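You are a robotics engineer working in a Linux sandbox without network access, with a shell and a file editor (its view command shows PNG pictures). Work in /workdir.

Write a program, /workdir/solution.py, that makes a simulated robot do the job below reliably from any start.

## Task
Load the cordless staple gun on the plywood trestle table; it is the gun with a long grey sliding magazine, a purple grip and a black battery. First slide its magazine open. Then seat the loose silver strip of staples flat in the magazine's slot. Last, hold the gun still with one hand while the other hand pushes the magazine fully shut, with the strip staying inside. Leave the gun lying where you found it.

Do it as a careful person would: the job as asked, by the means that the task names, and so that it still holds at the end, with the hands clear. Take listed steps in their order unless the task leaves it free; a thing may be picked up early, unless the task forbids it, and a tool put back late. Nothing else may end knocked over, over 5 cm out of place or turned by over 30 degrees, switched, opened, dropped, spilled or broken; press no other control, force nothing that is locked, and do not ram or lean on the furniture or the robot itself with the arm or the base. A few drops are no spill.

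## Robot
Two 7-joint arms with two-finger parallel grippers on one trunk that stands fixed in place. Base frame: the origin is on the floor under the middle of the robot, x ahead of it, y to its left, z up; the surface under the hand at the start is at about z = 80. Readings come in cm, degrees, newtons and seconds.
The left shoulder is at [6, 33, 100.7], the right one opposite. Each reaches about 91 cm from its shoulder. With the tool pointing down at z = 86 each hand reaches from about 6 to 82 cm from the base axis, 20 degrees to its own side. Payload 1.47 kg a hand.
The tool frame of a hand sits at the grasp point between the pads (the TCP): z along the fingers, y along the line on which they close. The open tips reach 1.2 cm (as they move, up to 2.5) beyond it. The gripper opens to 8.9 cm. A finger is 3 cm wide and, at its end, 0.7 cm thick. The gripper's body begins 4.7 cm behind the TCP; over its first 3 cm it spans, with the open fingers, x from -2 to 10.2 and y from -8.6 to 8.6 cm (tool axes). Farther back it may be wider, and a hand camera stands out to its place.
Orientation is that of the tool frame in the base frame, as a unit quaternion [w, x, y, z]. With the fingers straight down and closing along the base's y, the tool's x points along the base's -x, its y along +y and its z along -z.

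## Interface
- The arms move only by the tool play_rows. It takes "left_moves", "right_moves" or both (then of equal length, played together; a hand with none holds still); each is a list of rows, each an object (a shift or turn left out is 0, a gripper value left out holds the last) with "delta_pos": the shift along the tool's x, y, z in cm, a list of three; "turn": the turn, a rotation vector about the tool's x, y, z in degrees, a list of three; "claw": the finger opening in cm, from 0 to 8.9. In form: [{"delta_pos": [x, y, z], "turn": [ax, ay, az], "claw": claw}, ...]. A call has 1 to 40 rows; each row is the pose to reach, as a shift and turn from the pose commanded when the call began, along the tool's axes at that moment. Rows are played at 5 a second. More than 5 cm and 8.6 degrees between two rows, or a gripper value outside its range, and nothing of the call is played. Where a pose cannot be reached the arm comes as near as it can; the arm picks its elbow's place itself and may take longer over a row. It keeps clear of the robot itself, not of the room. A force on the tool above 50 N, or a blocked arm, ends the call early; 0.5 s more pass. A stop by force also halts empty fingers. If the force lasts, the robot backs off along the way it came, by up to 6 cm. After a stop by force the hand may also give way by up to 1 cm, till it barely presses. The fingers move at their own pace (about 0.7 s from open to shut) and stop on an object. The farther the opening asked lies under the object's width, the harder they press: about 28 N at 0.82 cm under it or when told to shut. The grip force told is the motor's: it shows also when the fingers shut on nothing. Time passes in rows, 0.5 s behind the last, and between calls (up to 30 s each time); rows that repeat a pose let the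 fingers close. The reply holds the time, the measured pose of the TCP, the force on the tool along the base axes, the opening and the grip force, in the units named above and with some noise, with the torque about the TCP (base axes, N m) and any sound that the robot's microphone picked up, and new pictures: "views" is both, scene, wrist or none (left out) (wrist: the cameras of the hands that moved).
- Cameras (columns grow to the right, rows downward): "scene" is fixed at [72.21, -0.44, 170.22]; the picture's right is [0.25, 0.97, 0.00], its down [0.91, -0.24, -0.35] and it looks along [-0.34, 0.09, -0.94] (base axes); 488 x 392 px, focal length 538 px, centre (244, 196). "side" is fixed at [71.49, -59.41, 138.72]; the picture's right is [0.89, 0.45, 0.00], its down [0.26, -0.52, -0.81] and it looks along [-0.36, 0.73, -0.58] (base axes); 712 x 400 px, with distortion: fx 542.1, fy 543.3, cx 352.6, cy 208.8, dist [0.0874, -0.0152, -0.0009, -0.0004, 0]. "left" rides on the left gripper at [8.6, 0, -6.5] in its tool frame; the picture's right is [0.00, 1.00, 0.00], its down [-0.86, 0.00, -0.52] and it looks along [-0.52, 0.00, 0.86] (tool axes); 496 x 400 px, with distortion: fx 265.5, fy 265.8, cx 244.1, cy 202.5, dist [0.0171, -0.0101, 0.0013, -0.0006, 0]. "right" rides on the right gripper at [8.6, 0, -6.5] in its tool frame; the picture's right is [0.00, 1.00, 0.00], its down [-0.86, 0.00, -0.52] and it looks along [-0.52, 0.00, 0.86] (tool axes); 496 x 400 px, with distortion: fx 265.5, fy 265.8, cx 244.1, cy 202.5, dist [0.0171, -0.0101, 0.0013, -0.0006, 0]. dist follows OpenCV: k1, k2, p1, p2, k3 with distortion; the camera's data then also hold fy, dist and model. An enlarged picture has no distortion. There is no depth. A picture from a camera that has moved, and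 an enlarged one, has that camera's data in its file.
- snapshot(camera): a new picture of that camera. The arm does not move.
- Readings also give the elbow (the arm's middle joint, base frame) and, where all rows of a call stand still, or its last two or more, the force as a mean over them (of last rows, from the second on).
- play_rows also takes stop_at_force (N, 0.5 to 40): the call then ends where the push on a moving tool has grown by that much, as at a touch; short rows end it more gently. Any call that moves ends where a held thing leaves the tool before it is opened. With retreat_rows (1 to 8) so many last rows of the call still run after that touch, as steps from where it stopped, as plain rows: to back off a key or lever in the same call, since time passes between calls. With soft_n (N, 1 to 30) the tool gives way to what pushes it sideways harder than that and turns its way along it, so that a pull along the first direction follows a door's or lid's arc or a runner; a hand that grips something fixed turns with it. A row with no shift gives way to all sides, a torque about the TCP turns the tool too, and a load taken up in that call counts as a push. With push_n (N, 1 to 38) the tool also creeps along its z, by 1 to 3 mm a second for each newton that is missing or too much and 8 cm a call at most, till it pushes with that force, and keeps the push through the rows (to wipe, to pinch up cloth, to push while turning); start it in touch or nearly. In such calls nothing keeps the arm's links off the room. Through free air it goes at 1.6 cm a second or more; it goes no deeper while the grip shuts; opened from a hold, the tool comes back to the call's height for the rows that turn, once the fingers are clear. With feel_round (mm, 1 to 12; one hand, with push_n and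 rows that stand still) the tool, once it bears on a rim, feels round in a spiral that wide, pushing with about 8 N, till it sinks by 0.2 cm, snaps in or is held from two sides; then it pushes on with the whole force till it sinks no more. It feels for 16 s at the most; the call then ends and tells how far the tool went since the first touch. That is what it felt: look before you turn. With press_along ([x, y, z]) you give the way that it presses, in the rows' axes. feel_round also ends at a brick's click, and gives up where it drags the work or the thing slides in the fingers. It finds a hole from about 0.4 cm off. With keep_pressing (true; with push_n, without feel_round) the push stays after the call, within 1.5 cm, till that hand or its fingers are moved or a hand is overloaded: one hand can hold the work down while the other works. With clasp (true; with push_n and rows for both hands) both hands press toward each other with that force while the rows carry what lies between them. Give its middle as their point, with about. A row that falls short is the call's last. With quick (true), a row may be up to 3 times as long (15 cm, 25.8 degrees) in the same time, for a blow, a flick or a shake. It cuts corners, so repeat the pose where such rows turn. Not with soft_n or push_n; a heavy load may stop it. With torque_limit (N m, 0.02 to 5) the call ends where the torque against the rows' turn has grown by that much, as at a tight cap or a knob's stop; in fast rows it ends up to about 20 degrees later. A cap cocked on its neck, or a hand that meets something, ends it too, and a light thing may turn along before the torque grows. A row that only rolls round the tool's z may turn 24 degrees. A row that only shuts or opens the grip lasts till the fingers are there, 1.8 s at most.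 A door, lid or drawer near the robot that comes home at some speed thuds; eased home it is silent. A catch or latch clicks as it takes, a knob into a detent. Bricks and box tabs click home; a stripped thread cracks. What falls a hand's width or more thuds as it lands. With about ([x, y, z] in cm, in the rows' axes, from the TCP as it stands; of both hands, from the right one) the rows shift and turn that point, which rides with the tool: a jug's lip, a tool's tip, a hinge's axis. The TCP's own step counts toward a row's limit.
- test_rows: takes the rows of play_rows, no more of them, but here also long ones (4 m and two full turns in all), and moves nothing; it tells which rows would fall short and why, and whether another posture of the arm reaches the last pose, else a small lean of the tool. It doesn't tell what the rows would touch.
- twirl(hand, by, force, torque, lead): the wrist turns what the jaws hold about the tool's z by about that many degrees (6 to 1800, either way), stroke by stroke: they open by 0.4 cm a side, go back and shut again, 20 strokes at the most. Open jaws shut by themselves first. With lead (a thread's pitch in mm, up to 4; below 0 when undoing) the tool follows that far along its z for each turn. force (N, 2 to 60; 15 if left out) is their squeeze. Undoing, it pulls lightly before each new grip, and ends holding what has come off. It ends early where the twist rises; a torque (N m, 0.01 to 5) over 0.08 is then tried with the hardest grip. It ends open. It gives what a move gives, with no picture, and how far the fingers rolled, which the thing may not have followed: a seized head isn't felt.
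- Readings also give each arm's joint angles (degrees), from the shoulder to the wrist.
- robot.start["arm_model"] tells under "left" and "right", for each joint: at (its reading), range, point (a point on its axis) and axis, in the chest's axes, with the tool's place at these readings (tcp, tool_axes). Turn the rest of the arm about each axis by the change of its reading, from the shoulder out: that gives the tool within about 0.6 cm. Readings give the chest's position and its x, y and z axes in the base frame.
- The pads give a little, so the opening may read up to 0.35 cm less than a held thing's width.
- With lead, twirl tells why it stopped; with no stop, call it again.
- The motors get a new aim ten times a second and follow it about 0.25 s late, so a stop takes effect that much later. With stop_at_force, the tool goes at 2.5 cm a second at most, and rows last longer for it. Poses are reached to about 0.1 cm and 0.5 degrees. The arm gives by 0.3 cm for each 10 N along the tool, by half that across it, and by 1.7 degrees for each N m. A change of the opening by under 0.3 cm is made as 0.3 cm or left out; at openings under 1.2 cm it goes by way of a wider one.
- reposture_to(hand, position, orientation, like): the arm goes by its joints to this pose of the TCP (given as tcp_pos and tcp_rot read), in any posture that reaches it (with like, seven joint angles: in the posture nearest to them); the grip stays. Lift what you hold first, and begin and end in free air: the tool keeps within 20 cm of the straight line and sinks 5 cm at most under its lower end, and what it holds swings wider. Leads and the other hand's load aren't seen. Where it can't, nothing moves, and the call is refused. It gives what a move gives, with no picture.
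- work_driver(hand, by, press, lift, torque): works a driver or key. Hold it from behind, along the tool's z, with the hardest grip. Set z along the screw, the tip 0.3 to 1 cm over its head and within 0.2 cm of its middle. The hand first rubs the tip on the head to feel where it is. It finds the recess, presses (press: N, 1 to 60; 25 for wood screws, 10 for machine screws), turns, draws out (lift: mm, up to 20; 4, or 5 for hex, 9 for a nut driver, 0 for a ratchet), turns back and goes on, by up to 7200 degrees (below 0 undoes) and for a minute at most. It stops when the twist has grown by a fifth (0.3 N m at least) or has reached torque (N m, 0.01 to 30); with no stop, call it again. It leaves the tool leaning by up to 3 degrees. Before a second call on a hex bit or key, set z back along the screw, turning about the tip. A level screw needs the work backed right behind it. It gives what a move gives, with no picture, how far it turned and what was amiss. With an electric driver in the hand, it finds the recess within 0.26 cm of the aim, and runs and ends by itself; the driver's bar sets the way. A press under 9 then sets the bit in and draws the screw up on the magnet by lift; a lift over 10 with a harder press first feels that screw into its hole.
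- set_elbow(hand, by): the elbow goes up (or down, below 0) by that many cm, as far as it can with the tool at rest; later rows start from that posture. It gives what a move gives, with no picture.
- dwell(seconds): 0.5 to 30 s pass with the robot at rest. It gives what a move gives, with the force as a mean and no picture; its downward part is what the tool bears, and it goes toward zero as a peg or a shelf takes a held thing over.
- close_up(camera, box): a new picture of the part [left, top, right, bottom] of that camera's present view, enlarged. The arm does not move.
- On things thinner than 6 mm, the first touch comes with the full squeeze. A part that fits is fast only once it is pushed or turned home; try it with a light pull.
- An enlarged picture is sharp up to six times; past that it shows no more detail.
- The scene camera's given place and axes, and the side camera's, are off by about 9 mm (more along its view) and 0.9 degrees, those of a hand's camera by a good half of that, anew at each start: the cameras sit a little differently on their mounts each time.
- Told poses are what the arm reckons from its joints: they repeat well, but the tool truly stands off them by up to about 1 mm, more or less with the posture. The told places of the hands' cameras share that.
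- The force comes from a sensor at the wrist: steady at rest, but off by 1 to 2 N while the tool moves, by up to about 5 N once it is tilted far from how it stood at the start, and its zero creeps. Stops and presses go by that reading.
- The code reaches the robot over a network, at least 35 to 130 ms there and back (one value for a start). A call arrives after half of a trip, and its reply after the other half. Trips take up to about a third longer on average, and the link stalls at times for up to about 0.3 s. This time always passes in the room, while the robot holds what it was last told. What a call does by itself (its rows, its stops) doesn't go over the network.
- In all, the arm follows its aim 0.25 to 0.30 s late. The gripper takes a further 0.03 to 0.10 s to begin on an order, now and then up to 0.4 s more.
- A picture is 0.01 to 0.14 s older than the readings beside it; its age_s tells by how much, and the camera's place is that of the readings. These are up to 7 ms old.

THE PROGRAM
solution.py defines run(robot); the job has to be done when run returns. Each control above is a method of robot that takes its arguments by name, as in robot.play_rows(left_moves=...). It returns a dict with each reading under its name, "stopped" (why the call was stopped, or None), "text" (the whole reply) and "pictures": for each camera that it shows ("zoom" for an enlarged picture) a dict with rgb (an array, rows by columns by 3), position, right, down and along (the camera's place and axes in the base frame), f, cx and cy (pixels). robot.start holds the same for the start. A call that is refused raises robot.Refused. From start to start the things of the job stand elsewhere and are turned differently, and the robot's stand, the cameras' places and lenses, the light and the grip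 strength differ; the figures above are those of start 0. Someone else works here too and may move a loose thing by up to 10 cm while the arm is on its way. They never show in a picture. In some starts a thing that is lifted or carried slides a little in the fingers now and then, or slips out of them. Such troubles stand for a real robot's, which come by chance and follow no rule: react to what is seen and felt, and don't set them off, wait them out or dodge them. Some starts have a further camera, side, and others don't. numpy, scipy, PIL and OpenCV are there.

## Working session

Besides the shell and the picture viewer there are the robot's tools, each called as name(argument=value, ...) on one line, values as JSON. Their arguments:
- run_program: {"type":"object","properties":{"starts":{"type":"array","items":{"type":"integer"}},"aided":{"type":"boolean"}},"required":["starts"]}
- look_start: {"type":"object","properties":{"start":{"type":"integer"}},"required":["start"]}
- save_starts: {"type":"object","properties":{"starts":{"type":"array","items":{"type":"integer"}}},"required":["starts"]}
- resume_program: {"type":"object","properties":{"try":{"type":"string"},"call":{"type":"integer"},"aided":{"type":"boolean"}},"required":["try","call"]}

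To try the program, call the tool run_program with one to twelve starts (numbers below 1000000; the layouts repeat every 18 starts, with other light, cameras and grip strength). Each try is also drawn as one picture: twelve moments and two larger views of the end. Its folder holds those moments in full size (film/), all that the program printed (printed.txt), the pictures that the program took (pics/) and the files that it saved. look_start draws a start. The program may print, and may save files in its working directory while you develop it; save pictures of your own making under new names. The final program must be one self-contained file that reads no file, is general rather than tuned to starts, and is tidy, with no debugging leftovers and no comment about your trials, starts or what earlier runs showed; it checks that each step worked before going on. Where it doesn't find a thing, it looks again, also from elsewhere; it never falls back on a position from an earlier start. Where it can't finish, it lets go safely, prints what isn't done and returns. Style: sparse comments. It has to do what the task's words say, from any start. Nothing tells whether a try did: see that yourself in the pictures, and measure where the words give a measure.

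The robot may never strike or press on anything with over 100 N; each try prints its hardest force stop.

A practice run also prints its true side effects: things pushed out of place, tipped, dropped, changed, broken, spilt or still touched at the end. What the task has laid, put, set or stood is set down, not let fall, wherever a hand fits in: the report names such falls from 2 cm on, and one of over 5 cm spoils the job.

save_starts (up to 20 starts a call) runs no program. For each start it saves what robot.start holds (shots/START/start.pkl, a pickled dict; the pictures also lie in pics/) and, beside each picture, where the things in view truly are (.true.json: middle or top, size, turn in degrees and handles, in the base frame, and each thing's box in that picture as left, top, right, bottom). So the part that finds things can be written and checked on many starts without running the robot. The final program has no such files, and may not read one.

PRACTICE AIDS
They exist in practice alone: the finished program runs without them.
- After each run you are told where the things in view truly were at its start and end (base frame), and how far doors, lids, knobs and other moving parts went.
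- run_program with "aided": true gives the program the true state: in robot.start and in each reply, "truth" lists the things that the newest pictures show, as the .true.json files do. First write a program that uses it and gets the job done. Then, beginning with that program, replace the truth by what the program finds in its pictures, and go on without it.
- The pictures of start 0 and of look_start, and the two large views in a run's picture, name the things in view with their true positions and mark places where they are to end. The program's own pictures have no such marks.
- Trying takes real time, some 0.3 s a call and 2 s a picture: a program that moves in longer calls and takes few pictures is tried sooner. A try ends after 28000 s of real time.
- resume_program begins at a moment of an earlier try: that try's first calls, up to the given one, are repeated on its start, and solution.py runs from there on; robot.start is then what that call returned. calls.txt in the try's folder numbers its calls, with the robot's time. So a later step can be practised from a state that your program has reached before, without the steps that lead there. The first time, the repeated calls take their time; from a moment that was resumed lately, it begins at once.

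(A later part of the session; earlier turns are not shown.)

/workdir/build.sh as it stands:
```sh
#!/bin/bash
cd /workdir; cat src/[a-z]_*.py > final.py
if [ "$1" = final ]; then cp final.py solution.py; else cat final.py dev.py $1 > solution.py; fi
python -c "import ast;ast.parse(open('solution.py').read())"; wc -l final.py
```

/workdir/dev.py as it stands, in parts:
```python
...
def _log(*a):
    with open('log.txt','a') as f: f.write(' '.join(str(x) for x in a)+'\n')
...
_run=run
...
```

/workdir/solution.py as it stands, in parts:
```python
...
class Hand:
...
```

run_program(starts=[9010,27011,45012,90013,180014,360015,540016,720017,900000,810003,630007,999008])

```text
start 9010: the program ran to its end; ended at 137 s after 82 calls; force stops 0; side effects: none; picture: runs/035_start9010/film.png
truly, at the start (base frame, cm): staple gun magazine middle [52.9, -15.7, 83.3], slid to 0.0 (shut 0.0, open 11.0); staple strip middle [57.4, 13.8, 80.4], turned -32.0 degrees; staple gun magazine top [52.9, -17.5, 82.5], turned 90.0 degrees; staple gun middle [47.2, -19.6, 82.6], turned -180.0 degrees; staple gun trigger middle [44.0, -22.0, 82.2], slid to -0.0 (shut 0.0, open 0.7); seam roller wheel middle [40.0, 23.0, 81.9], turned to 0.0 degrees (shut 0.0, open 360.0); staple gun battery release catch middle [41.1, -5.6, 85.2], turned to -0.0 degrees (shut 0.0, open 10.0); stapler safety nose middle [56.3, -28.2, 82.6], slid to -0.0 (shut 0.0, open 0.8); staple gun battery middle [41.1, -6.6, 82.6], turned -180.0 degrees; seam roller middle [37.9, 36.3, 81.5], turned 90.0 degrees; blue underlay piece middle [67.0, -19.0, 81.9], turned 90.0 degrees; plywood subfloor panel middle [67.0, -19.0, 80.9], turned 90.0 degrees; blistered cork panel middle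 [55.0, 35.0, 80.7], turned 90.0 degrees
truly, at the end (base frame, cm): staple gun magazine middle [52.8, -15.7, 83.3], slid to 0.0 (shut 0.0, open 11.0); staple strip middle [52.8, -17.5, 83.1], turned -89.0 degrees; staple gun magazine top [52.8, -17.4, 82.5], turned 91.0 degrees; staple gun middle [47.1, -19.7, 82.6], turned -179.0 degrees; staple gun trigger middle [43.9, -22.1, 82.2], slid to -0.0 (shut 0.0, open 0.7); staple gun battery release catch middle [40.8, -5.7, 85.2], turned to -0.0 degrees (shut 0.0, open 10.0); staple gun battery middle [40.8, -6.7, 82.6], turned -179.0 degrees; stapler safety nose middle [56.3, -28.2, 82.6], slid to -0.0 (shut 0.0, open 0.8); blue underlay piece middle [67.0, -19.0, 81.9], turned 90.0 degrees; plywood subfloor panel middle [67.0, -19.0, 80.9], turned 90.0 degrees; damp pine board middle [83.0, -17.0, 80.9], turned 90.0 degrees
truly, parts that move: staple gun magazine slides from 0 (shut) to 110 (open) mm: 0 at the start, 0 to 110 on the way, 0 at the end; staple gun trigger slides from 0 (shut) to 7 (open) mm: -0 at the start, -0 to -0 on the way, -0 at the end; seam roller wheel turns from 0 (shut) to 360 (open) degrees: 0 at the start, 0 to 0 on the way, 0 at the end; staple gun battery release catch turns from 0 (shut) to 10 (open) degrees: -0 at the start, -0 to -0 on the way, -0 at the end; stapler safety nose slides from 0 (shut) to 8 (open) mm: -0 at the start, -0 to -0 on the way, -0 at the end
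The gun is loaded and shut.

start 27011: the program ran to its end; ended at 82 s after 66 calls; force stops 0; side effects: none; picture: runs/035_start27011/film.png
truly, at the start (base frame, cm): staple gun magazine middle [57.9, -5.7, 83.3], slid to 0.0 (shut 0.0, open 11.0); staple strip middle [64.4, 23.6, 80.4], turned -95.0 degrees; staple gun magazine top [57.9, -7.5, 82.5], turned 90.0 degrees; staple gun middle [52.1, -9.7, 82.6], turned 180.0 degrees; staple gun battery release catch middle [46.1, 4.4, 85.2], turned to -0.0 degrees (shut 0.0, open 10.0); seam roller wheel middle [45.0, 33.0, 81.9], turned to 0.0 degrees (shut 0.0, open 360.0); staple gun battery middle [46.1, 3.4, 82.6], turned 180.0 degrees
truly, at the end (base frame, cm): staple gun magazine middle [57.9, -5.7, 83.3], slid to 0.0 (shut 0.0, open 11.0); staple strip middle [64.4, 23.6, 80.4], turned -95.0 degrees; staple gun magazine top [57.9, -7.5, 82.5], turned 90.0 degrees; staple gun middle [52.1, -9.7, 82.6], turned 180.0 degrees; staple gun battery release catch middle [46.1, 4.4, 85.2], turned to -0.0 degrees (shut 0.0, open 10.0); staple gun battery middle [46.1, 3.4, 82.6], turned 180.0 degrees; staple gun trigger middle [49.0, -12.0, 82.2], slid to -0.0 (shut 0.0, open 0.7); blue underlay piece middle [72.0, -9.0, 81.9], turned 90.0 degrees; stapler safety nose middle [61.2, -18.3, 82.6], slid to -0.0 (shut 0.0, open 0.8); plywood subfloor panel middle [72.0, -9.0, 80.9], turned 90.0 degrees; damp pine board middle [88.0, -7.0, 80.9], turned 90.0 degrees; seam roller wheel middle [45.0, 33.0, 81.9], turned to 0.0 degrees (shut 0.0, open 360.0)
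truly, parts that move: staple gun magazine slides from 0 (shut) to 110 (open) mm: 0 at the start, 0 to 0 on the way, 0 at the end; staple gun battery release catch turns from 0 (shut) to 10 (open) degrees: -0 at the start, -0 to -0 on the way, -0 at the end; seam roller wheel turns from 0 (shut) to 360 (open) degrees: 0 at the start, 0 to 0 on the way, 0 at the end; staple gun trigger slides from 0 (shut) to 7 (open) mm: -0 at the start, -0 to -0 on the way, -0 at the end; stapler safety nose slides from 0 (shut) to 8 (open) mm: -0 at the start, -0 to -0 on the way, -0 at the end
Setback: the right hand did not get to [ 53.7 -17.   92.4]
Setback: the right hand did not get to [ 53.7 -17.1  92.4]
Setback: the right hand did not get to [ 53.7 -17.1  92.4]
Setback: the right hand did not get to [ 53.7 -17.1  92.4]
Setback: the right hand did not get to [ 53.7 -17.1  92.4]
Setback: the right hand did not get to [ 53.7 -17.1  92.4]
Setback: the right hand did not get to [ 53.7 -17.1  92.4]
Setback: the right hand did not get to [ 53.7 -17.1  92.4]
Setback: the right hand did not get to [ 53.7 -17.1  92.4]
Setback: the right hand did not get to [ 53.7 -17.1  92.4]
Setback: the right hand did not get to [ 53.7 -17.1  92.4]
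Setback: the right hand did not get to [ 53.7 -17.1  92.4]
Setback: the right hand did not get to [ 53.7 -17.1  92.4]
Setback: the right hand did not get to [ 53.7 -17.1  92.4]
Not done: opening the magazine, seating the strip, shutting the magazine

start 45012: the program ran to its end; ended at 140 s after 79 calls; force stops 0; side effects: none; picture: runs/035_start45012/film.png
truly, at the start (base frame, cm): staple gun magazine middle [47.9, -10.7, 83.3], slid to 0.0 (shut 0.0, open 11.0); staple strip middle [43.4, 9.6, 80.4], turned 164.0 degrees; staple gun magazine top [47.9, -12.5, 82.5], turned 90.0 degrees; staple gun middle [42.2, -14.6, 82.6], turned -180.0 degrees; staple gun battery release catch middle [36.1, -0.6, 85.2], turned to -0.0 degrees (shut 0.0, open 10.0); staple gun battery middle [36.1, -1.6, 82.6], turned -180.0 degrees; seam roller wheel middle [35.0, 28.0, 81.9], turned to 0.0 degrees (shut 0.0, open 360.0); staple gun trigger middle [39.0, -17.0, 82.2], slid to -0.0 (shut 0.0, open 0.7); stapler safety nose middle [51.3, -23.2, 82.6], slid to -0.0 (shut 0.0, open 0.8); blistered cork panel middle [50.0, 40.0, 80.7], turned 90.0 degrees; blue underlay piece middle [62.0, -14.0, 81.9], turned 90.0 degrees; seam roller middle [32.9, 41.3, 81.5], turned 90.0 degrees; plywood subfloor panel middle [62.0, -14.0, 80.9], turned 90.0 degrees
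truly, at the end (base frame, cm): staple gun magazine middle [47.8, -10.6, 83.3], slid to 0.0 (shut 0.0, open 11.0); staple strip middle [47.9, -12.3, 83.1], turned 91.0 degrees; staple gun magazine top [47.8, -12.3, 82.5], turned 90.0 degrees; staple gun middle [42.1, -14.5, 82.6], turned -180.0 degrees; staple gun trigger middle [39.0, -16.9, 82.2], slid to -0.0 (shut 0.0, open 0.7); staple gun battery release catch middle [36.0, -0.4, 85.2], turned to -0.0 degrees (shut 0.0, open 10.0); staple gun battery middle [36.0, -1.4, 82.6], turned -180.0 degrees; stapler safety nose middle [51.2, -23.0, 82.6], slid to -0.0 (shut 0.0, open 0.8); blue underlay piece middle [62.0, -14.0, 81.9], turned 90.0 degrees; plywood subfloor panel middle [62.0, -14.0, 80.9], turned 90.0 degrees; damp pine board middle [78.0, -12.0, 80.9], turned 90.0 degrees
truly, parts that move: staple gun magazine slides from 0 (shut) to 110 (open) mm: 0 at the start, 0 to 110 on the way, 0 at the end; staple gun battery release catch turns from 0 (shut) to 10 (open) degrees: -0 at the start, -0 to -0 on the way, -0 at the end; seam roller wheel turns from 0 (shut) to 360 (open) degrees: 0 at the start, 0 to 0 on the way, 0 at the end; staple gun trigger slides from 0 (shut) to 7 (open) mm: -0 at the start, -0 to -0 on the way, -0 at the end; stapler safety nose slides from 0 (shut) to 8 (open) mm: -0 at the start, -0 to -0 on the way, -0 at the end
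The gun is loaded and shut.

start 90013: the program ran to its end; ended at 146 s after 83 calls; force stops 0; side effects: none; picture: runs/035_start90013/film.png
truly, at the start (base frame, cm): staple gun magazine middle [57.9, -5.7, 83.3], slid to 0.0 (shut 0.0, open 11.0); staple strip middle [61.3, 12.8, 80.4], turned -178.0 degrees; staple gun magazine top [57.9, -7.5, 82.5], turned 90.0 degrees; staple gun middle [52.1, -9.7, 82.6], turned 180.0 degrees; staple gun battery release catch middle [46.1, 4.4, 85.2], turned to -0.0 degrees (shut 0.0, open 10.0); staple gun trigger middle [49.0, -12.0, 82.2], slid to -0.0 (shut 0.0, open 0.7); staple gun battery middle [46.1, 3.4, 82.6], turned 180.0 degrees; seam roller wheel middle [45.0, 33.0, 81.9], turned to 0.0 degrees (shut 0.0, open 360.0); stapler safety nose middle [61.2, -18.3, 82.6], slid to -0.0 (shut 0.0, open 0.8)
truly, at the end (base frame, cm): staple gun magazine middle [57.8, -5.7, 83.3], slid to 0.0 (shut 0.0, open 11.0); staple strip middle [57.9, -7.5, 83.1], turned -90.0 degrees; staple gun magazine top [57.8, -7.4, 82.5], turned 91.0 degrees; staple gun middle [52.1, -9.6, 82.6], turned -179.0 degrees; staple gun trigger middle [49.0, -12.0, 82.2], slid to -0.0 (shut 0.0, open 0.7); staple gun battery release catch middle [45.9, 4.4, 85.2], turned to -0.0 degrees (shut 0.0, open 10.0); staple gun battery middle [45.9, 3.4, 82.6], turned -179.0 degrees; stapler safety nose middle [61.3, -18.1, 82.6], slid to -0.0 (shut 0.0, open 0.8); blue underlay piece middle [72.0, -9.0, 81.9], turned 90.0 degrees; plywood subfloor panel middle [72.0, -9.0, 80.9], turned 90.0 degrees; damp pine board middle [88.0, -7.0, 80.9], turned 90.0 degrees
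truly, parts that move: staple gun magazine slides from 0 (shut) to 110 (open) mm: 0 at the start, 0 to 110 on the way, 0 at the end; staple gun battery release catch turns from 0 (shut) to 10 (open) degrees: -0 at the start, -0 to -0 on the way, -0 at the end; staple gun trigger slides from 0 (shut) to 7 (open) mm: -0 at the start, -0 to -0 on the way, -0 at the end; seam roller wheel turns from 0 (shut) to 360 (open) degrees: 0 at the start, 0 to 0 on the way, 0 at the end; stapler safety nose slides from 0 (shut) to 8 (open) mm: -0 at the start, -0 to -0 on the way, -0 at the end
The gun is loaded and shut.

start 180014: the program ran to its end; ended at 137 s after 81 calls; force stops 0; side effects: none; picture: runs/035_start180014/film.png
truly, at the start (base frame, cm): staple gun magazine middle [52.9, -5.7, 83.3], slid to 0.0 (shut 0.0, open 11.0); staple strip middle [54.1, 26.0, 80.4], turned -15.0 degrees; staple gun magazine top [52.9, -7.5, 82.5], turned 90.0 degrees; staple gun middle [47.2, -9.6, 82.6], turned -180.0 degrees; staple gun battery release catch middle [41.1, 4.4, 85.2], turned to -0.0 degrees (shut 0.0, open 10.0); staple gun trigger middle [44.0, -12.0, 82.2], slid to -0.0 (shut 0.0, open 0.7); seam roller wheel middle [40.0, 33.0, 81.9], turned to 0.0 degrees (shut 0.0, open 360.0); staple gun battery middle [41.1, 3.4, 82.6], turned -180.0 degrees; stapler safety nose middle [56.3, -18.2, 82.6], slid to -0.0 (shut 0.0, open 0.8); blistered cork panel middle [55.0, 45.0, 80.7], turned 90.0 degrees; seam roller middle [37.9, 46.3, 81.5], turned 90.0 degrees; blue underlay piece middle [67.0, -9.0, 81.9], turned 90.0 degrees; plywood subfloor panel middle [67.0, -9.0, 80.9], turned 90.0 degrees
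truly, at the end (base frame, cm): staple gun magazine middle [52.9, -6.1, 83.3], slid to 0.0 (shut 0.0, open 11.0); staple strip middle [53.0, -7.9, 83.1], turned -90.0 degrees; staple gun magazine top [52.9, -7.9, 82.5], turned 90.0 degrees; staple gun middle [47.1, -10.0, 82.6], turned -180.0 degrees; staple gun trigger middle [44.0, -12.4, 82.2], slid to -0.0 (shut 0.0, open 0.7); staple gun battery release catch middle [41.1, 4.1, 85.2], turned to -0.0 degrees (shut 0.0, open 10.0); staple gun battery middle [41.1, 3.1, 82.6], turned -180.0 degrees; stapler safety nose middle [56.3, -18.6, 82.6], slid to -0.0 (shut 0.0, open 0.8); blue underlay piece middle [67.0, -9.0, 81.9], turned 90.0 degrees; plywood subfloor panel middle [67.0, -9.0, 80.9], turned 90.0 degrees; damp pine board middle [83.0, -7.0, 80.9], turned 90.0 degrees
truly, parts that move: staple gun magazine slides from 0 (shut) to 110 (open) mm: 0 at the start, 0 to 110 on the way, 0 at the end; staple gun battery release catch turns from 0 (shut) to 10 (open) degrees: -0 at the start, -0 to -0 on the way, -0 at the end; staple gun trigger slides from 0 (shut) to 7 (open) mm: -0 at the start, -0 to -0 on the way, -0 at the end; seam roller wheel turns from 0 (shut) to 360 (open) degrees: 0 at the start, 0 to 0 on the way, 0 at the end; stapler safety nose slides from 0 (shut) to 8 (open) mm: -0 at the start, -0 to -0 on the way, -0 at the end
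The gun is loaded and shut.

start 360015: the program ran to its end; ended at 145 s after 79 calls; force stops 0; side effects: none; picture: runs/035_start360015/film.png
truly, at the start (base frame, cm): staple gun magazine middle [57.9, -10.7, 83.3], slid to 0.0 (shut 0.0, open 11.0); staple strip middle [43.2, 5.8, 80.4], turned -36.0 degrees; staple gun magazine top [57.9, -12.5, 82.5], turned 90.0 degrees; staple gun middle [52.1, -14.7, 82.6], turned 180.0 degrees; staple gun battery release catch middle [46.1, -0.6, 85.2], turned to -0.0 degrees (shut 0.0, open 10.0); seam roller wheel middle [45.0, 28.0, 81.9], turned to 0.0 degrees (shut 0.0, open 360.0); staple gun trigger middle [49.0, -17.0, 82.2], slid to -0.0 (shut 0.0, open 0.7); staple gun battery middle [46.1, -1.6, 82.6], turned 180.0 degrees; stapler safety nose middle [61.2, -23.3, 82.6], slid to -0.0 (shut 0.0, open 0.8); seam roller middle [42.9, 41.3, 81.5], turned 90.0 degrees
truly, at the end (base frame, cm): staple gun magazine middle [57.8, -10.7, 83.3], slid to 0.0 (shut 0.0, open 11.0); staple strip middle [58.0, -12.5, 83.1], turned -90.0 degrees; staple gun magazine top [57.9, -12.4, 82.5], turned 90.0 degrees; staple gun middle [52.1, -14.6, 82.6], turned -180.0 degrees; staple gun trigger middle [49.0, -17.0, 82.2], slid to -0.0 (shut 0.0, open 0.7); staple gun battery release catch middle [46.0, -0.5, 85.2], turned to -0.0 degrees (shut 0.0, open 10.0); staple gun battery middle [46.0, -1.5, 82.6], turned -180.0 degrees; stapler safety nose middle [61.3, -23.1, 82.6], slid to -0.0 (shut 0.0, open 0.8); blue underlay piece middle [72.0, -14.0, 81.9], turned 90.0 degrees; plywood subfloor panel middle [72.0, -14.0, 80.9], turned 90.0 degrees; damp pine board middle [88.0, -12.0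, 80.9], turned 90.0 degrees
truly, parts that move: staple gun magazine slides from 0 (shut) to 110 (open) mm: 0 at the start, 0 to 110 on the way, 0 at the end; staple gun battery release catch turns from 0 (shut) to 10 (open) degrees: -0 at the start, -0 to -0 on the way, -0 at the end; seam roller wheel turns from 0 (shut) to 360 (open) degrees: 0 at the start, 0 to 0 on the way, 0 at the end; staple gun trigger slides from 0 (shut) to 7 (open) mm: -0 at the start, -0 to -0 on the way, -0 at the end; stapler safety nose slides from 0 (shut) to 8 (open) mm: -0 at the start, -0 to -0 on the way, -0 at the end
The gun is loaded and shut.

start 540016: the program ran to its end; ended at 163 s after 92 calls; force stops 0; side effects: none; picture: runs/035_start540016/film.png
truly, at the start (base frame, cm): staple gun magazine middle [52.9, -10.7, 83.3], slid to 0.0 (shut 0.0, open 11.0); staple strip middle [47.9, 14.1, 80.4], turned -166.0 degrees; staple gun magazine top [52.9, -12.5, 82.5], turned 90.0 degrees; staple gun middle [47.2, -14.6, 82.6], turned -180.0 degrees; staple gun battery release catch middle [41.1, -0.6, 85.2], turned to -0.0 degrees (shut 0.0, open 10.0); staple gun trigger middle [44.0, -17.0, 82.2], slid to -0.0 (shut 0.0, open 0.7); seam roller wheel middle [40.0, 28.0, 81.9], turned to 0.0 degrees (shut 0.0, open 360.0); staple gun battery middle [41.1, -1.6, 82.6], turned -180.0 degrees; stapler safety nose middle [56.3, -23.2, 82.6], slid to -0.0 (shut 0.0, open 0.8); blistered cork panel middle [55.0, 40.0, 80.7], turned 90.0 degrees; seam roller middle [37.9, 41.3, 81.5], turned 90.0 degrees; blue underlay piece middle [67.0, -14.0, 81.9], turned 90.0 degrees; plywood subfloor panel middle [67.0, -14.0, 80.9], turned 90.0 degrees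; bare baseboard piece middle [72.9, 35.0, 80.6], turned 90.0 degrees
truly, at the end (base frame, cm): staple gun magazine middle [52.8, -10.8, 83.3], slid to 0.0 (shut 0.0, open 11.0); staple strip middle [52.9, -12.7, 83.1], turned 90.0 degrees; staple gun magazine top [52.8, -12.6, 82.5], turned 90.0 degrees; staple gun middle [47.1, -14.8, 82.6], turned -180.0 degrees; staple gun trigger middle [44.0, -17.2, 82.2], slid to -0.0 (shut 0.0, open 0.7); staple gun battery release catch middle [40.9, -0.8, 85.2], turned to -0.0 degrees (shut 0.0, open 10.0); staple gun battery middle [40.9, -1.8, 82.6], turned -180.0 degrees; stapler safety nose middle [56.3, -23.3, 82.6], slid to -0.0 (shut 0.0, open 0.8); blue underlay piece middle [67.0, -14.0, 81.9], turned 90.0 degrees; plywood subfloor panel middle [67.0, -14.0, 80.9], turned 90.0 degrees; damp pine board middle [83.0, -12.0, 80.9], turned 90.0 degrees
truly, parts that move: staple gun magazine slides from 0 (shut) to 110 (open) mm: 0 at the start, 0 to 110 on the way, 0 at the end; staple gun battery release catch turns from 0 (shut) to 10 (open) degrees: -0 at the start, -0 to -0 on the way, -0 at the end; staple gun trigger slides from 0 (shut) to 7 (open) mm: -0 at the start, -0 to -0 on the way, -0 at the end; seam roller wheel turns from 0 (shut) to 360 (open) degrees: 0 at the start, 0 to 0 on the way, 0 at the end; stapler safety nose slides from 0 (shut) to 8 (open) mm: -0 at the start, -0 to -0 on the way, -0 at the end
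Setback: the strip is no longer where it was
The gun is loaded and shut.

start 720017: the program ran to its end; ended at 179 s after 104 calls; force stops 0; side effects: none; picture: runs/035_start720017/film.png
truly, at the start (base frame, cm): staple gun magazine middle [52.9, -5.7, 83.3], slid to 0.0 (shut 0.0, open 11.0); staple strip middle [52.2, 23.1, 80.4], turned 31.0 degrees; staple gun magazine top [52.9, -7.5, 82.5], turned 90.0 degrees; staple gun middle [47.2, -9.6, 82.6], turned -180.0 degrees; seam roller wheel middle [40.0, 33.0, 81.9], turned to 0.0 degrees (shut 0.0, open 360.0); staple gun battery release catch middle [41.1, 4.4, 85.2], turned to -0.0 degrees (shut 0.0, open 10.0); staple gun battery middle [41.1, 3.4, 82.6], turned -180.0 degrees; staple gun trigger middle [44.0, -12.0, 82.2], slid to -0.0 (shut 0.0, open 0.7); stapler safety nose middle [56.3, -18.2, 82.6], slid to -0.0 (shut 0.0, open 0.8); blistered cork panel middle [55.0, 45.0, 80.7], turned 90.0 degrees; seam roller middle [37.9, 46.3, 81.5], turned 90.0 degrees; blue underlay piece middle [67.0, -9.0, 81.9], turned 90.0 degrees; plywood subfloor panel middle [67.0, -9.0, 80.9], turned 90.0 degrees
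truly, at the end (base frame, cm): staple gun magazine middle [52.7, -5.7, 83.3], slid to 0.0 (shut 0.0, open 11.0); staple strip middle [52.8, -7.5, 83.1], turned 91.0 degrees; staple gun magazine top [52.7, -7.5, 82.5], turned 91.0 degrees; staple gun middle [47.0, -9.7, 82.6], turned -179.0 degrees; staple gun trigger middle [43.9, -12.2, 82.2], slid to -0.0 (shut 0.0, open 0.7); staple gun battery release catch middle [40.7, 4.2, 85.2], turned to -0.0 degrees (shut 0.0, open 10.0); staple gun battery middle [40.7, 3.2, 82.6], turned -179.0 degrees; stapler safety nose middle [56.3, -18.2, 82.6], slid to -0.0 (shut 0.0, open 0.8); blue underlay piece middle [67.0, -9.0, 81.9], turned 90.0 degrees; plywood subfloor panel middle [67.0, -9.0, 80.9], turned 90.0 degrees
truly, parts that move: staple gun magazine slides from 0 (shut) to 110 (open) mm: 0 at the start, 0 to 110 on the way, 0 at the end; seam roller wheel turns from 0 (shut) to 360 (open) degrees: 0 at the start, 0 to 0 on the way, 0 at the end; staple gun battery release catch turns from 0 (shut) to 10 (open) degrees: -0 at the start, -0 to -0 on the way, -0 at the end; staple gun trigger slides from 0 (shut) to 7 (open) mm: -0 at the start, -0 to -0 on the way, -0 at the end; stapler safety nose slides from 0 (shut) to 8 (open) mm: -0 at the start, -0 to -0 on the way, -0 at the end
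Setback: the strip slipped out of the fingers
The gun is loaded and shut.

start 900000: the program ran to its end; ended at 149 s after 84 calls; force stops 0; side effects: none; picture: runs/035_start900000/film.png
truly, at the start (base frame, cm): staple gun magazine middle [52.9, -5.7, 83.3], slid to 0.0 (shut 0.0, open 11.0); staple strip middle [62.7, 20.3, 80.4], turned 5.0 degrees; staple gun magazine top [52.9, -7.5, 82.5], turned 90.0 degrees; staple gun middle [47.1, -9.7, 82.6], turned 180.0 degrees; staple gun trigger middle [44.0, -12.0, 82.2], slid to -0.0 (shut 0.0, open 0.7); stapler safety nose middle [56.2, -18.3, 82.6], slid to -0.0 (shut 0.0, open 0.8); staple gun battery release catch middle [41.1, 4.4, 85.2], turned to -0.0 degrees (shut 0.0, open 10.0); staple gun battery middle [41.1, 3.4, 82.6], turned 180.0 degrees; blue underlay piece middle [67.0, -9.0, 81.9], turned 90.0 degrees; plywood subfloor panel middle [67.0, -9.0, 80.9], turned 90.0 degrees; seam roller wheel middle [40.0, 33.0, 81.9], turned to 0.0 degrees (shut 0.0, open 360.0)
truly, at the end (base frame, cm): staple gun magazine middle [52.7, -5.7, 83.3], slid to 0.0 (shut 0.0, open 11.0); staple strip middle [52.7, -7.5, 83.1], turned -89.0 degrees; staple gun magazine top [52.8, -7.5, 82.5], turned 91.0 degrees; staple gun middle [47.0, -9.7, 82.6], turned -179.0 degrees; staple gun trigger middle [43.9, -12.1, 82.2], slid to -0.0 (shut 0.0, open 0.7); staple gun battery release catch middle [40.8, 4.3, 85.2], turned to -0.0 degrees (shut 0.0, open 10.0); staple gun battery middle [40.8, 3.3, 82.6], turned -179.0 degrees; stapler safety nose middle [56.3, -18.2, 82.6], slid to -0.0 (shut 0.0, open 0.8); blue underlay piece middle [67.0, -9.0, 81.9], turned 90.0 degrees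; plywood subfloor panel middle [67.0, -9.0, 80.9], turned 90.0 degrees; damp pine board middle [83.0, -7.0, 80.9], turned 90.0 degrees
truly, parts that move: staple gun magazine slides from 0 (shut) to 110 (open) mm: 0 at the start, 0 to 110 on the way, 0 at the end; staple gun trigger slides from 0 (shut) to 7 (open) mm: -0 at the start, -0 to -0 on the way, -0 at the end; stapler safety nose slides from 0 (shut) to 8 (open) mm: -0 at the start, -0 to -0 on the way, -0 at the end; staple gun battery release catch turns from 0 (shut) to 10 (open) degrees: -0 at the start, -0 to -0 on the way, -0 at the end; seam roller wheel turns from 0 (shut) to 360 (open) degrees: 0 at the start, 0 to 0 on the way, 0 at the end
The gun is loaded and shut.

start 810003: the program ran to its end; ended at 145 s after 82 calls; force stops 0; side effects: none; picture: runs/035_start810003/film.png
truly, at the start (base frame, cm): staple gun magazine middle [52.9, -5.7, 83.3], slid to 0.0 (shut 0.0, open 11.0); staple strip middle [33.7, 8.1, 80.4], turned 105.0 degrees; staple gun magazine top [52.9, -7.5, 82.5], turned 90.0 degrees; staple gun middle [47.2, -9.6, 82.6], turned -180.0 degrees; staple gun battery release catch middle [41.1, 4.4, 85.2], turned to -0.0 degrees (shut 0.0, open 10.0); staple gun trigger middle [44.0, -12.0, 82.2], slid to -0.0 (shut 0.0, open 0.7); staple gun battery middle [41.1, 3.4, 82.6], turned -180.0 degrees; seam roller wheel middle [40.0, 33.0, 81.9], turned to 0.0 degrees (shut 0.0, open 360.0); stapler safety nose middle [56.3, -18.2, 82.6], slid to -0.0 (shut 0.0, open 0.8); blue underlay piece middle [67.0, -9.0, 81.9], turned 90.0 degrees; plywood subfloor panel middle [67.0, -9.0, 80.9], turned 90.0 degrees
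truly, at the end (base frame, cm): staple gun magazine middle [52.9, -5.8, 83.3], slid to 0.0 (shut 0.0, open 11.0); staple strip middle [53.0, -7.5, 83.1], turned 90.0 degrees; staple gun magazine top [52.9, -7.6, 82.5], turned 90.0 degrees; staple gun middle [47.2, -9.7, 82.6], turned -180.0 degrees; staple gun trigger middle [44.0, -12.1, 82.2], slid to -0.0 (shut 0.0, open 0.7); staple gun battery release catch middle [41.1, 4.3, 85.2], turned to -0.0 degrees (shut 0.0, open 10.0); staple gun battery middle [41.1, 3.3, 82.6], turned -180.0 degrees; stapler safety nose middle [56.3, -18.3, 82.6], slid to -0.0 (shut 0.0, open 0.8); blue underlay piece middle [67.0, -9.0, 81.9], turned 90.0 degrees; plywood subfloor panel middle [67.0, -9.0, 80.9], turned 90.0 degrees; damp pine board middle [83.0, -7.0, 80.9], turned 90.0 degrees
truly, parts that move: staple gun magazine slides from 0 (shut) to 110 (open) mm: 0 at the start, 0 to 110 on the way, 0 at the end; staple gun battery release catch turns from 0 (shut) to 10 (open) degrees: -0 at the start, -0 to -0 on the way, -0 at the end; staple gun trigger slides from 0 (shut) to 7 (open) mm: -0 at the start, -0 to -0 on the way, -0 at the end; seam roller wheel turns from 0 (shut) to 360 (open) degrees: 0 at the start, 0 to 0 on the way, 0 at the end; stapler safety nose slides from 0 (shut) to 8 (open) mm: -0 at the start, -0 to -0 on the way, -0 at the end
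The gun is loaded and shut.

start 630007: the program ran to its end; ended at 139 s after 79 calls; force stops 0; side effects: none; picture: runs/035_start630007/film.png
truly, at the start (base frame, cm): staple gun magazine middle [52.9, -15.7, 83.3], slid to 0.0 (shut 0.0, open 11.0); staple strip middle [37.1, 15.7, 80.4], turned 165.0 degrees; staple gun magazine top [52.9, -17.5, 82.5], turned 90.0 degrees; staple gun middle [47.1, -19.7, 82.6], turned 180.0 degrees; staple gun battery release catch middle [41.1, -5.6, 85.2], turned to -0.0 degrees (shut 0.0, open 10.0); seam roller wheel middle [40.0, 23.0, 81.9], turned to 0.0 degrees (shut 0.0, open 360.0); staple gun trigger middle [44.0, -22.0, 82.2], slid to -0.0 (shut 0.0, open 0.7); staple gun battery middle [41.1, -6.6, 82.6], turned 180.0 degrees; stapler safety nose middle [56.2, -28.3, 82.6], slid to -0.0 (shut 0.0, open 0.8); seam roller middle [37.9, 36.3, 81.5], turned 90.0 degrees; blistered cork panel middle [55.0, 35.0, 80.7], turned 90.0 degrees
truly, at the end (base frame, cm): staple gun magazine middle [52.7, -15.6, 83.3], slid to 0.0 (shut 0.0, open 11.0); staple strip middle [52.8, -17.3, 83.1], turned 91.0 degrees; staple gun magazine top [52.7, -17.4, 82.5], turned 91.0 degrees; staple gun middle [47.0, -19.6, 82.6], turned -179.0 degrees; staple gun trigger middle [43.9, -22.1, 82.2], slid to -0.0 (shut 0.0, open 0.7); staple gun battery release catch middle [40.7, -5.7, 85.2], turned to -0.0 degrees (shut 0.0, open 10.0); staple gun battery middle [40.7, -6.7, 82.6], turned -179.0 degrees; stapler safety nose middle [56.3, -28.1, 82.6], slid to -0.0 (shut 0.0, open 0.8); blue underlay piece middle [67.0, -19.0, 81.9], turned 90.0 degrees; plywood subfloor panel middle [67.0, -19.0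, 80.9], turned 90.0 degrees; damp pine board middle [83.0, -17.0, 80.9], turned 90.0 degrees
truly, parts that move: staple gun magazine slides from 0 (shut) to 110 (open) mm: 0 at the start, 0 to 110 on the way, 0 at the end; staple gun battery release catch turns from 0 (shut) to 10 (open) degrees: -0 at the start, -0 to -0 on the way, -0 at the end; seam roller wheel turns from 0 (shut) to 360 (open) degrees: 0 at the start, 0 to 0 on the way, 0 at the end; staple gun trigger slides from 0 (shut) to 7 (open) mm: -0 at the start, -0 to -0 on the way, -0 at the end; stapler safety nose slides from 0 (shut) to 8 (open) mm: -0 at the start, -0 to -0 on the way, -0 at the end
The gun is loaded and shut.

start 999008: the program ran to its end; ended at 135 s after 80 calls; force stops 0; side effects: none; picture: runs/035_start999008/film.png
truly, at the start (base frame, cm): staple gun magazine middle [47.9, -15.7, 83.3], slid to 0.0 (shut 0.0, open 11.0); staple strip middle [41.7, 9.0, 80.4], turned 46.0 degrees; staple gun magazine top [47.9, -17.5, 82.5], turned 90.0 degrees; staple gun middle [42.2, -19.6, 82.6], turned -180.0 degrees; staple gun trigger middle [39.0, -22.0, 82.2], slid to -0.0 (shut 0.0, open 0.7); staple gun battery release catch middle [36.1, -5.6, 85.2], turned to -0.0 degrees (shut 0.0, open 10.0); stapler safety nose middle [51.3, -28.2, 82.6], slid to -0.0 (shut 0.0, open 0.8); staple gun battery middle [36.1, -6.6, 82.6], turned -180.0 degrees; seam roller wheel middle [35.0, 23.0, 81.9], turned to 0.0 degrees (shut 0.0, open 360.0); blue underlay piece middle [62.0, -19.0, 81.9], turned 90.0 degrees; plywood subfloor panel middle [62.0, -19.0, 80.9], turned 90.0 degrees; blistered cork panel middle [50.0, 35.0, 80.7], turned 90.0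 degrees; seam roller middle [32.9, 36.3, 81.5], turned 90.0 degrees
truly, at the end (base frame, cm): staple gun magazine middle [47.8, -15.6, 83.3], slid to 0.0 (shut 0.0, open 11.0); staple strip middle [47.9, -17.6, 83.1], turned 91.0 degrees; staple gun magazine top [47.8, -17.4, 82.5], turned 91.0 degrees; staple gun middle [42.1, -19.6, 82.6], turned -179.0 degrees; staple gun trigger middle [38.9, -22.0, 82.2], slid to -0.0 (shut 0.0, open 0.7); staple gun battery release catch middle [35.8, -5.6, 85.2], turned to -0.0 degrees (shut 0.0, open 10.0); staple gun battery middle [35.9, -6.6, 82.6], turned -179.0 degrees; stapler safety nose middle [51.3, -28.1, 82.6], slid to -0.0 (shut 0.0, open 0.8); blue underlay piece middle [62.0, -19.0, 81.9], turned 90.0 degrees; plywood subfloor panel middle [62.0, -19.0, 80.9], turned 90.0 degrees; damp pine board middle [78.0, -17.0, 80.9], turned 90.0 degrees
truly, parts that move: staple gun magazine slides from 0 (shut) to 110 (open) mm: 0 at the start, 0 to 110 on the way, 0 at the end; staple gun trigger slides from 0 (shut) to 7 (open) mm: -0 at the start, -0 to -0 on the way, -0 at the end; staple gun battery release catch turns from 0 (shut) to 10 (open) degrees: -0 at the start, -0 to -0 on the way, -0 at the end; stapler safety nose slides from 0 (shut) to 8 (open) mm: -0 at the start, -0 to -0 on the way, -0 at the end; seam roller wheel turns from 0 (shut) to 360 (open) degrees: 0 at the start, 0 to 0 on the way, 0 at the end
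The gun is loaded and shut.
```

View /workdir/runs/035_start27011/film.png

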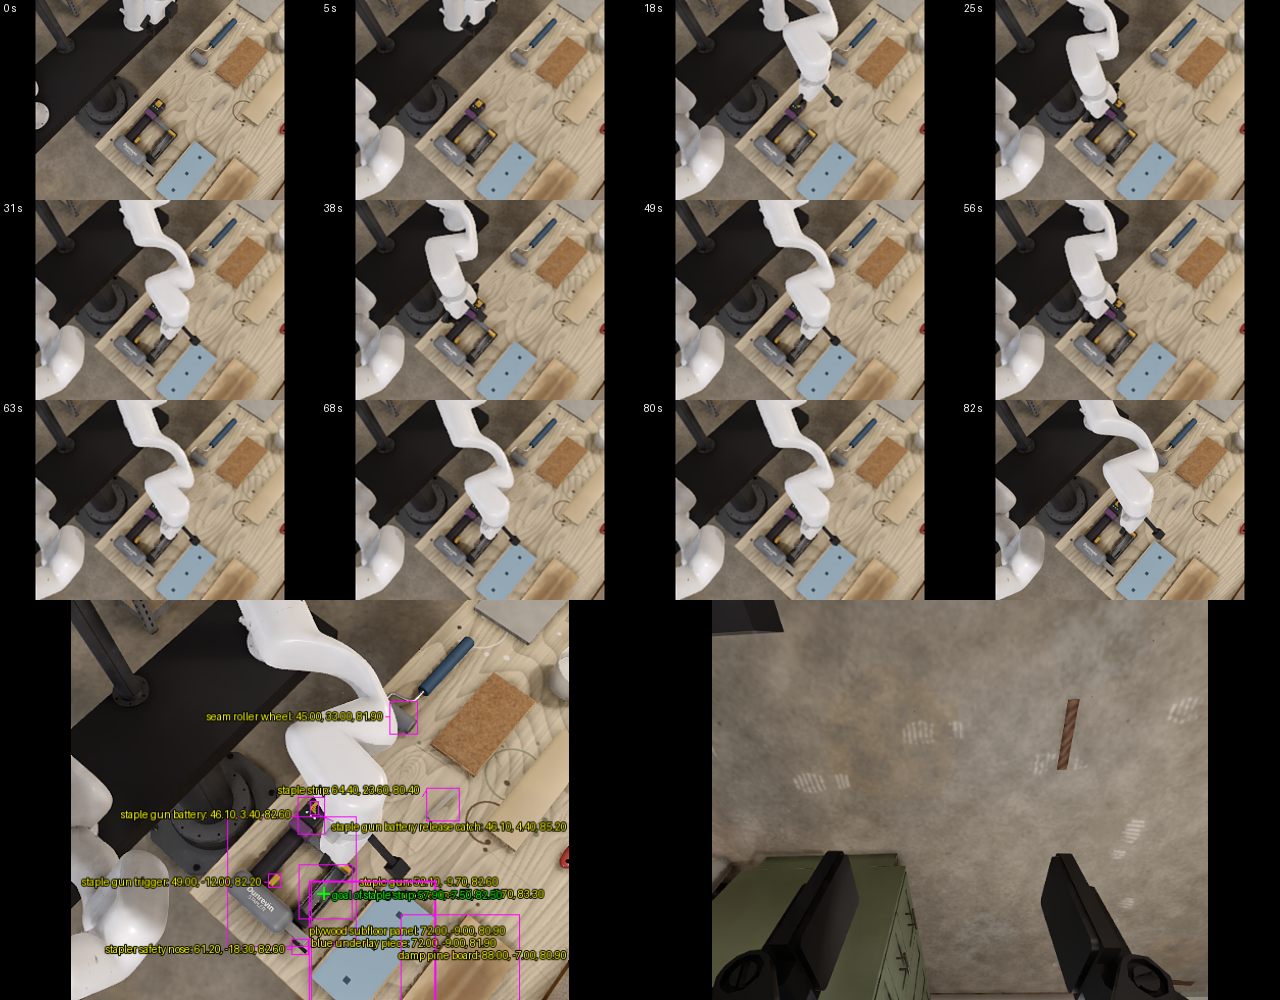

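```bash
cd /workdir && head -30 runs/035_start27011/calls.txt | cut -c1-330; ls runs/035_start27011
```

```text
1 5.3 s play_rows
2 7.5 s play_rows
3 7.6 s snapshot
4 9.4 s play_rows
5 9.4 s snapshot
6 12.9 s play_rows
7 12.9 s snapshot
8 16.3 s play_rows
9 16.4 s snapshot
10 18.4 s play_rows
11 18.4 s snapshot
12 20.9 s play_rows
13 22.2 s play_rows
14 24.6 s play_rows
15 24.6 s snapshot
16 27.1 s play_rows
17 27.9 s play_rows
18 29.5 s play_rows
19 29.5 s snapshot
20 31.2 s play_rows
21 32.0 s play_rows
22 33.6 s play_rows
23 33.6 s snapshot
24 35.3 s play_rows
25 36.1 s play_rows
26 37.7 s play_rows
27 37.8 s snapshot
28 39.4 s play_rows
29 40.2 s play_rows
30 41.8 s play_rows
calls.txt
film
film.png
pics
printed.txt
solution.py
```

```bash
cd /workdir && cp solution.py good_v1.py && cat > x8.py <<'E'

ATTEMPTS = 2
_p0=Hand.play
def _p1(self,rows,**o):
    r=_p0(self,rows,**o); R=self.readings
    _log('   play',self.name,len(rows),R[self.name+'_tcp_pos'],R[self.name+'_tcp_rot'],R[self.name+'_joint angles'],'elbow',R[self.name+'_elbow'])
    return r
Hand.play=_p1
def _experiment(robot):
    s=robot.start
    for h in('left','right'): _log('start',h,s[h+'_tcp_pos'],s[h+'_tcp_rot'],s[h+'_joint angles'],s[h+'_elbow'])
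    _run(robot)
E
./build.sh x8.py
```

```text
1072 final.py
```

run_program(starts=[27011], aided=true)

```text
start 27011: the program ran to its end; ended at 28 s after 18 calls; force stops 0; side effects: none; picture: runs/036_start27011/film.png
truly, at the start (base frame, cm): staple gun magazine middle [57.9, -5.7, 83.3], slid to 0.0 (shut 0.0, open 11.0); staple strip middle [64.4, 23.6, 80.4], turned -95.0 degrees; staple gun magazine top [57.9, -7.5, 82.5], turned 90.0 degrees; staple gun middle [52.1, -9.7, 82.6], turned 180.0 degrees; staple gun battery release catch middle [46.1, 4.4, 85.2], turned to -0.0 degrees (shut 0.0, open 10.0); seam roller wheel middle [45.0, 33.0, 81.9], turned to 0.0 degrees (shut 0.0, open 360.0); staple gun battery middle [46.1, 3.4, 82.6], turned 180.0 degrees
truly, at the end (base frame, cm): staple gun magazine middle [57.9, -5.7, 83.3], slid to 0.0 (shut 0.0, open 11.0); staple strip middle [64.4, 23.6, 80.4], turned -95.0 degrees; staple gun magazine top [57.9, -7.5, 82.5], turned 90.0 degrees; staple gun middle [52.1, -9.7, 82.6], turned 180.0 degrees; staple gun battery release catch middle [46.1, 4.4, 85.2], turned to -0.0 degrees (shut 0.0, open 10.0); staple gun battery middle [46.1, 3.4, 82.6], turned 180.0 degrees; staple gun trigger middle [49.0, -12.0, 82.2], slid to -0.0 (shut 0.0, open 0.7); blue underlay piece middle [72.0, -9.0, 81.9], turned 90.0 degrees; stapler safety nose middle [61.2, -18.3, 82.6], slid to -0.0 (shut 0.0, open 0.8); plywood subfloor panel middle [72.0, -9.0, 80.9], turned 90.0 degrees; damp pine board middle [88.0, -7.0, 80.9], turned 90.0 degrees; seam roller wheel middle [45.0, 33.0, 81.9], turned to 0.0 degrees (shut 0.0, open 360.0)
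truly, parts that move: staple gun magazine slides from 0 (shut) to 110 (open) mm: 0 at the start, 0 to 0 on the way, 0 at the end; staple gun battery release catch turns from 0 (shut) to 10 (open) degrees: -0 at the start, -0 to -0 on the way, -0 at the end; seam roller wheel turns from 0 (shut) to 360 (open) degrees: 0 at the start, 0 to 0 on the way, 0 at the end; staple gun trigger slides from 0 (shut) to 7 (open) mm: -0 at the start, -0 to -0 on the way, -0 at the end; stapler safety nose slides from 0 (shut) to 8 (open) mm: -0 at the start, -0 to -0 on the way, -0 at the end
Setback: the right hand did not get to [ 53.7 -17.   92.3]
Setback: the right hand did not get to [ 53.7 -17.1  92.3]
Not done: opening the magazine, seating the strip, shutting the magazine
```

```bash
cd /workdir && cut -c1-330 runs/036_start27011/log.txt
```

```text
start left [34.15, 19.14, 113.33] [0.0, 0.001, 1.0, 0.0] [63.6, -34.3, -24.4, 116.9, -13.5, 94.9, -138.1] [2.4, 45.19, 127.61]
start right [46.35, -65.21, 106.23] [0.0, 0.0, 1.0, 0.0] [-26.1, 7.5, -13.6, 92.5, 1.8, 80.2, 140.1] [13.39, -38.0, 129.12]
t5.3 right {} [40.38, -57.28, 105.42] F [0.1, 0.3, 0.2] gap 8.88 None ['right hand out of reach, approached as far as the arm can: row 14 (row 14: joint 7 at its end (1 is at the shoulder); short by 0.3 cm and 4.0 degrees)'] 
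   play right 18 [40.38, -57.28, 105.42] [-0.005, 0.727, 0.686, -0.002] [1.8, 102.1, -153.6, 104.5, 86.3, 154.3, 175.4] elbow [35.72, -34.38, 99.19]
   play left 8 [50.61, 3.44, 104.25] [-0.001, -0.086, 0.996, 0.0] [62.3, 13.0, -33.0, 90.7, 7.3, 78.5, -141.6] elbow [13.61, 24.7, 128.3]
   play left 6 [50.48, -6.15, 102.94] [-0.173, -0.086, 0.981, -0.016] [44.8, 43.5, -22.2, 45.3, 28.4, 108.4, -138.1] elbow [24.21, 17.69, 118.61]
   play left 14 [42.96, 1.59, 102.89] [0.118, 0.726, -0.665, 0.126] [70.0, -10.3, -33.6, 120.8, 11.3, 55.1, -54.1] elbow [8.41, 34.91, 130.3]
   play left 14 [42.02, -13.59, 101.25] [-0.001, 0.965, 0.002, 0.261] [68.8, 10.7, -9.0, 103.4, -30.6, 54.2, 76.2] elbow [10.6, 23.39, 128.5]
   play left 7 [51.23, 5.41, 104.31] [0.002, 1.0, -0.001, -0.001] [46.4, 10.4, -16.9, 92.2, 3.3, 77.9, 29.0] elbow [14.2, 26.6, 128.6]
t18.8 fit_gun (Gun[57.91, -7.52, 79.89, 0.15, -0.04], [0.14, -0.31, 0.35, -0.05, 0.23, -0.16], 0.91) 
   play left 5 [57.9, -1.33, 92.14] [-0.003, 1.0, 0.003, 0.002] [46.7, 33.3, -18.0, 80.1, 10.1, 68.3, 28.1] elbow [21.1, 19.4, 122.5]
t22.2 right {} [40.39, -57.3, 105.39] F [-0.1, 0.1, 0.0] gap 8.2 None ['right hand out of reach, approached as far as the arm can: row 1 (row 1: joint 7 at its end (1 is at the shoulder); short by 3.4 cm and 7.0 degrees)'] 
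   play right 14 [40.39, -57.3, 105.39] [-0.006, 0.727, 0.687, -0.002] [1.9, 102.0, -153.3, 104.5, 86.2, 154.2, 175.3] elbow [35.71, -34.29, 99.2]
## Setback: the right hand did not get to [ 53.7 -17.   92.3]
   play left 5 [47.69, -4.52, 100.87] [0.001, 0.996, 0.0, 0.087] [61.0, 11.1, -18.1, 99.2, -3.8, 63.0, 44.9] elbow [12.5, 24.6, 128.5]
t23.8 fit_gun (Gun[57.87, -7.58, 79.89, -0.0, -0.02], [0.14, -0.31, 0.35, -0.05, 0.23, -0.16], 0.97) 
   play left 5 [57.87, -1.36, 92.15] [0.0, 1.0, 0.001, 0.001] [46.0, 33.0, -17.1, 80.4, 9.9, 68.0, 27.9] elbow [21.1, 19.62, 122.5]
t26.4 right {} [40.38, -57.3, 105.39] F [0.1, 0.3, 0.0] gap 8.2 None ['right hand out of reach, approached as far as the arm can: row 1 (row 1: joint 7 at its end (1 is at the shoulder); short by 3.4 cm and 7.0 degrees)'] 
   play right 14 [40.38, -57.3, 105.39] [-0.006, 0.727, 0.687, -0.002] [2.0, 102.0, -153.3, 104.5, 86.2, 154.2, 175.3] elbow [35.71, -34.29, 99.2]
## Setback: the right hand did not get to [ 53.7 -17.1  92.3]
## Not done: opening the magazine, seating the strip, shutting the magazine
   play left 4 [57.84, -1.37, 101.91] [0.0, 1.0, 0.001, 0.001] [44.3, 31.9, -16.7, 65.9, 8.8, 83.3, 29.1] elbow [21.2, 20.31, 122.9]
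end 27.9 T strip ([64.4, 23.6, 80.4], -95.0, 0) slot [57.9, -7.5, 82.5] 0.0
```

save_starts(starts=[1001,1002,1003,1004,1005,1006,1007,1008,1009,1010,1011,1012,1013,1014,1015,1016,1017,1018,1019,1020])

```text
shots/1001: start.pkl, pics/000_scene.true.json, pics/000_right.true.json, pics/000_left.true.json, pics/000_side.true.json
shots/1002: start.pkl, pics/000_scene.true.json, pics/000_right.true.json, pics/000_left.true.json, pics/000_side.true.json
shots/1003: start.pkl, pics/000_scene.true.json, pics/000_right.true.json, pics/000_left.true.json, pics/000_side.true.json
shots/1004: start.pkl, pics/000_scene.true.json, pics/000_right.true.json, pics/000_left.true.json, pics/000_side.true.json
shots/1005: start.pkl, pics/000_scene.true.json, pics/000_right.true.json, pics/000_left.true.json, pics/000_side.true.json
shots/1006: start.pkl, pics/000_scene.true.json, pics/000_right.true.json, pics/000_left.true.json, pics/000_side.true.json
shots/1007: start.pkl, pics/000_scene.true.json, pics/000_right.true.json, pics/000_left.true.json, pics/000_side.true.json
shots/1008: start.pkl, pics/000_scene.true.json, pics/000_right.true.json, pics/000_left.true.json, pics/000_side.true.json
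shots/1009: start.pkl, pics/000_scene.true.json, pics/000_right.true.json, pics/000_left.true.json, pics/000_side.true.json
shots/1010: start.pkl, pics/000_scene.true.json, pics/000_right.true.json, pics/000_left.true.json, pics/000_side.true.json
shots/1011: start.pkl, pics/000_scene.true.json, pics/000_right.true.json, pics/000_left.true.json, pics/000_side.true.json
shots/1012: start.pkl, pics/000_scene.true.json, pics/000_right.true.json, pics/000_left.true.json, pics/000_side.true.json
shots/1013: start.pkl, pics/000_scene.true.json, pics/000_right.true.json, pics/000_left.true.json, pics/000_side.true.json
shots/1014: start.pkl, pics/000_scene.true.json, pics/000_right.true.json, pics/000_left.true.json, pics/000_side.true.json
shots/1015: start.pkl, pics/000_scene.true.json, pics/000_right.true.json, pics/000_left.true.json, pics/000_side.true.json
shots/1016: start.pkl, pics/000_scene.true.json, pics/000_right.true.json, pics/000_left.true.json, pics/000_side.true.json
shots/1017: start.pkl, pics/000_scene.true.json, pics/000_right.true.json, pics/000_left.true.json, pics/000_side.true.json
shots/1018: start.pkl, pics/000_scene.true.json, pics/000_right.true.json, pics/000_left.true.json, pics/000_side.true.json
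shots/1019: start.pkl, pics/000_scene.true.json, pics/000_right.true.json, pics/000_left.true.json, pics/000_side.true.json
shots/1020: start.pkl, pics/000_scene.true.json, pics/000_right.true.json, pics/000_left.true.json, pics/000_side.true.json
```

save_starts(starts=[2001,2002,2003,2004,2005,2006,2007,2008,2009,2010,2011,2012,2013,2014,2015,2016,2017,2018,2019,2020])

```text
shots/2001: start.pkl, pics/000_scene.true.json, pics/000_right.true.json, pics/000_left.true.json, pics/000_side.true.json
shots/2002: start.pkl, pics/000_scene.true.json, pics/000_right.true.json, pics/000_left.true.json, pics/000_side.true.json
shots/2003: start.pkl, pics/000_scene.true.json, pics/000_right.true.json, pics/000_left.true.json, pics/000_side.true.json
shots/2004: start.pkl, pics/000_scene.true.json, pics/000_right.true.json, pics/000_left.true.json, pics/000_side.true.json
shots/2005: start.pkl, pics/000_scene.true.json, pics/000_right.true.json, pics/000_left.true.json, pics/000_side.true.json
shots/2006: start.pkl, pics/000_scene.true.json, pics/000_right.true.json, pics/000_left.true.json, pics/000_side.true.json
shots/2007: start.pkl, pics/000_scene.true.json, pics/000_right.true.json, pics/000_left.true.json, pics/000_side.true.json
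shots/2008: start.pkl, pics/000_scene.true.json, pics/000_right.true.json, pics/000_left.true.json, pics/000_side.true.json
shots/2009: start.pkl, pics/000_scene.true.json, pics/000_right.true.json, pics/000_left.true.json, pics/000_side.true.json
shots/2010: start.pkl, pics/000_scene.true.json, pics/000_right.true.json, pics/000_left.true.json, pics/000_side.true.json
shots/2011: start.pkl, pics/000_scene.true.json, pics/000_right.true.json, pics/000_left.true.json, pics/000_side.true.json
shots/2012: start.pkl, pics/000_scene.true.json, pics/000_right.true.json, pics/000_left.true.json, pics/000_side.true.json
shots/2013: start.pkl, pics/000_scene.true.json, pics/000_right.true.json, pics/000_left.true.json, pics/000_side.true.json
shots/2014: start.pkl, pics/000_scene.true.json, pics/000_right.true.json, pics/000_left.true.json, pics/000_side.true.json
shots/2015: start.pkl, pics/000_scene.true.json, pics/000_right.true.json, pics/000_left.true.json, pics/000_side.true.json
shots/2016: start.pkl, pics/000_scene.true.json, pics/000_right.true.json, pics/000_left.true.json, pics/000_side.true.json
shots/2017: start.pkl, pics/000_scene.true.json, pics/000_right.true.json, pics/000_left.true.json, pics/000_side.true.json
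shots/2018: start.pkl, pics/000_scene.true.json, pics/000_right.true.json, pics/000_left.true.json, pics/000_side.true.json
shots/2019: start.pkl, pics/000_scene.true.json, pics/000_right.true.json, pics/000_left.true.json, pics/000_side.true.json
shots/2020: start.pkl, pics/000_scene.true.json, pics/000_right.true.json, pics/000_left.true.json, pics/000_side.true.json
```

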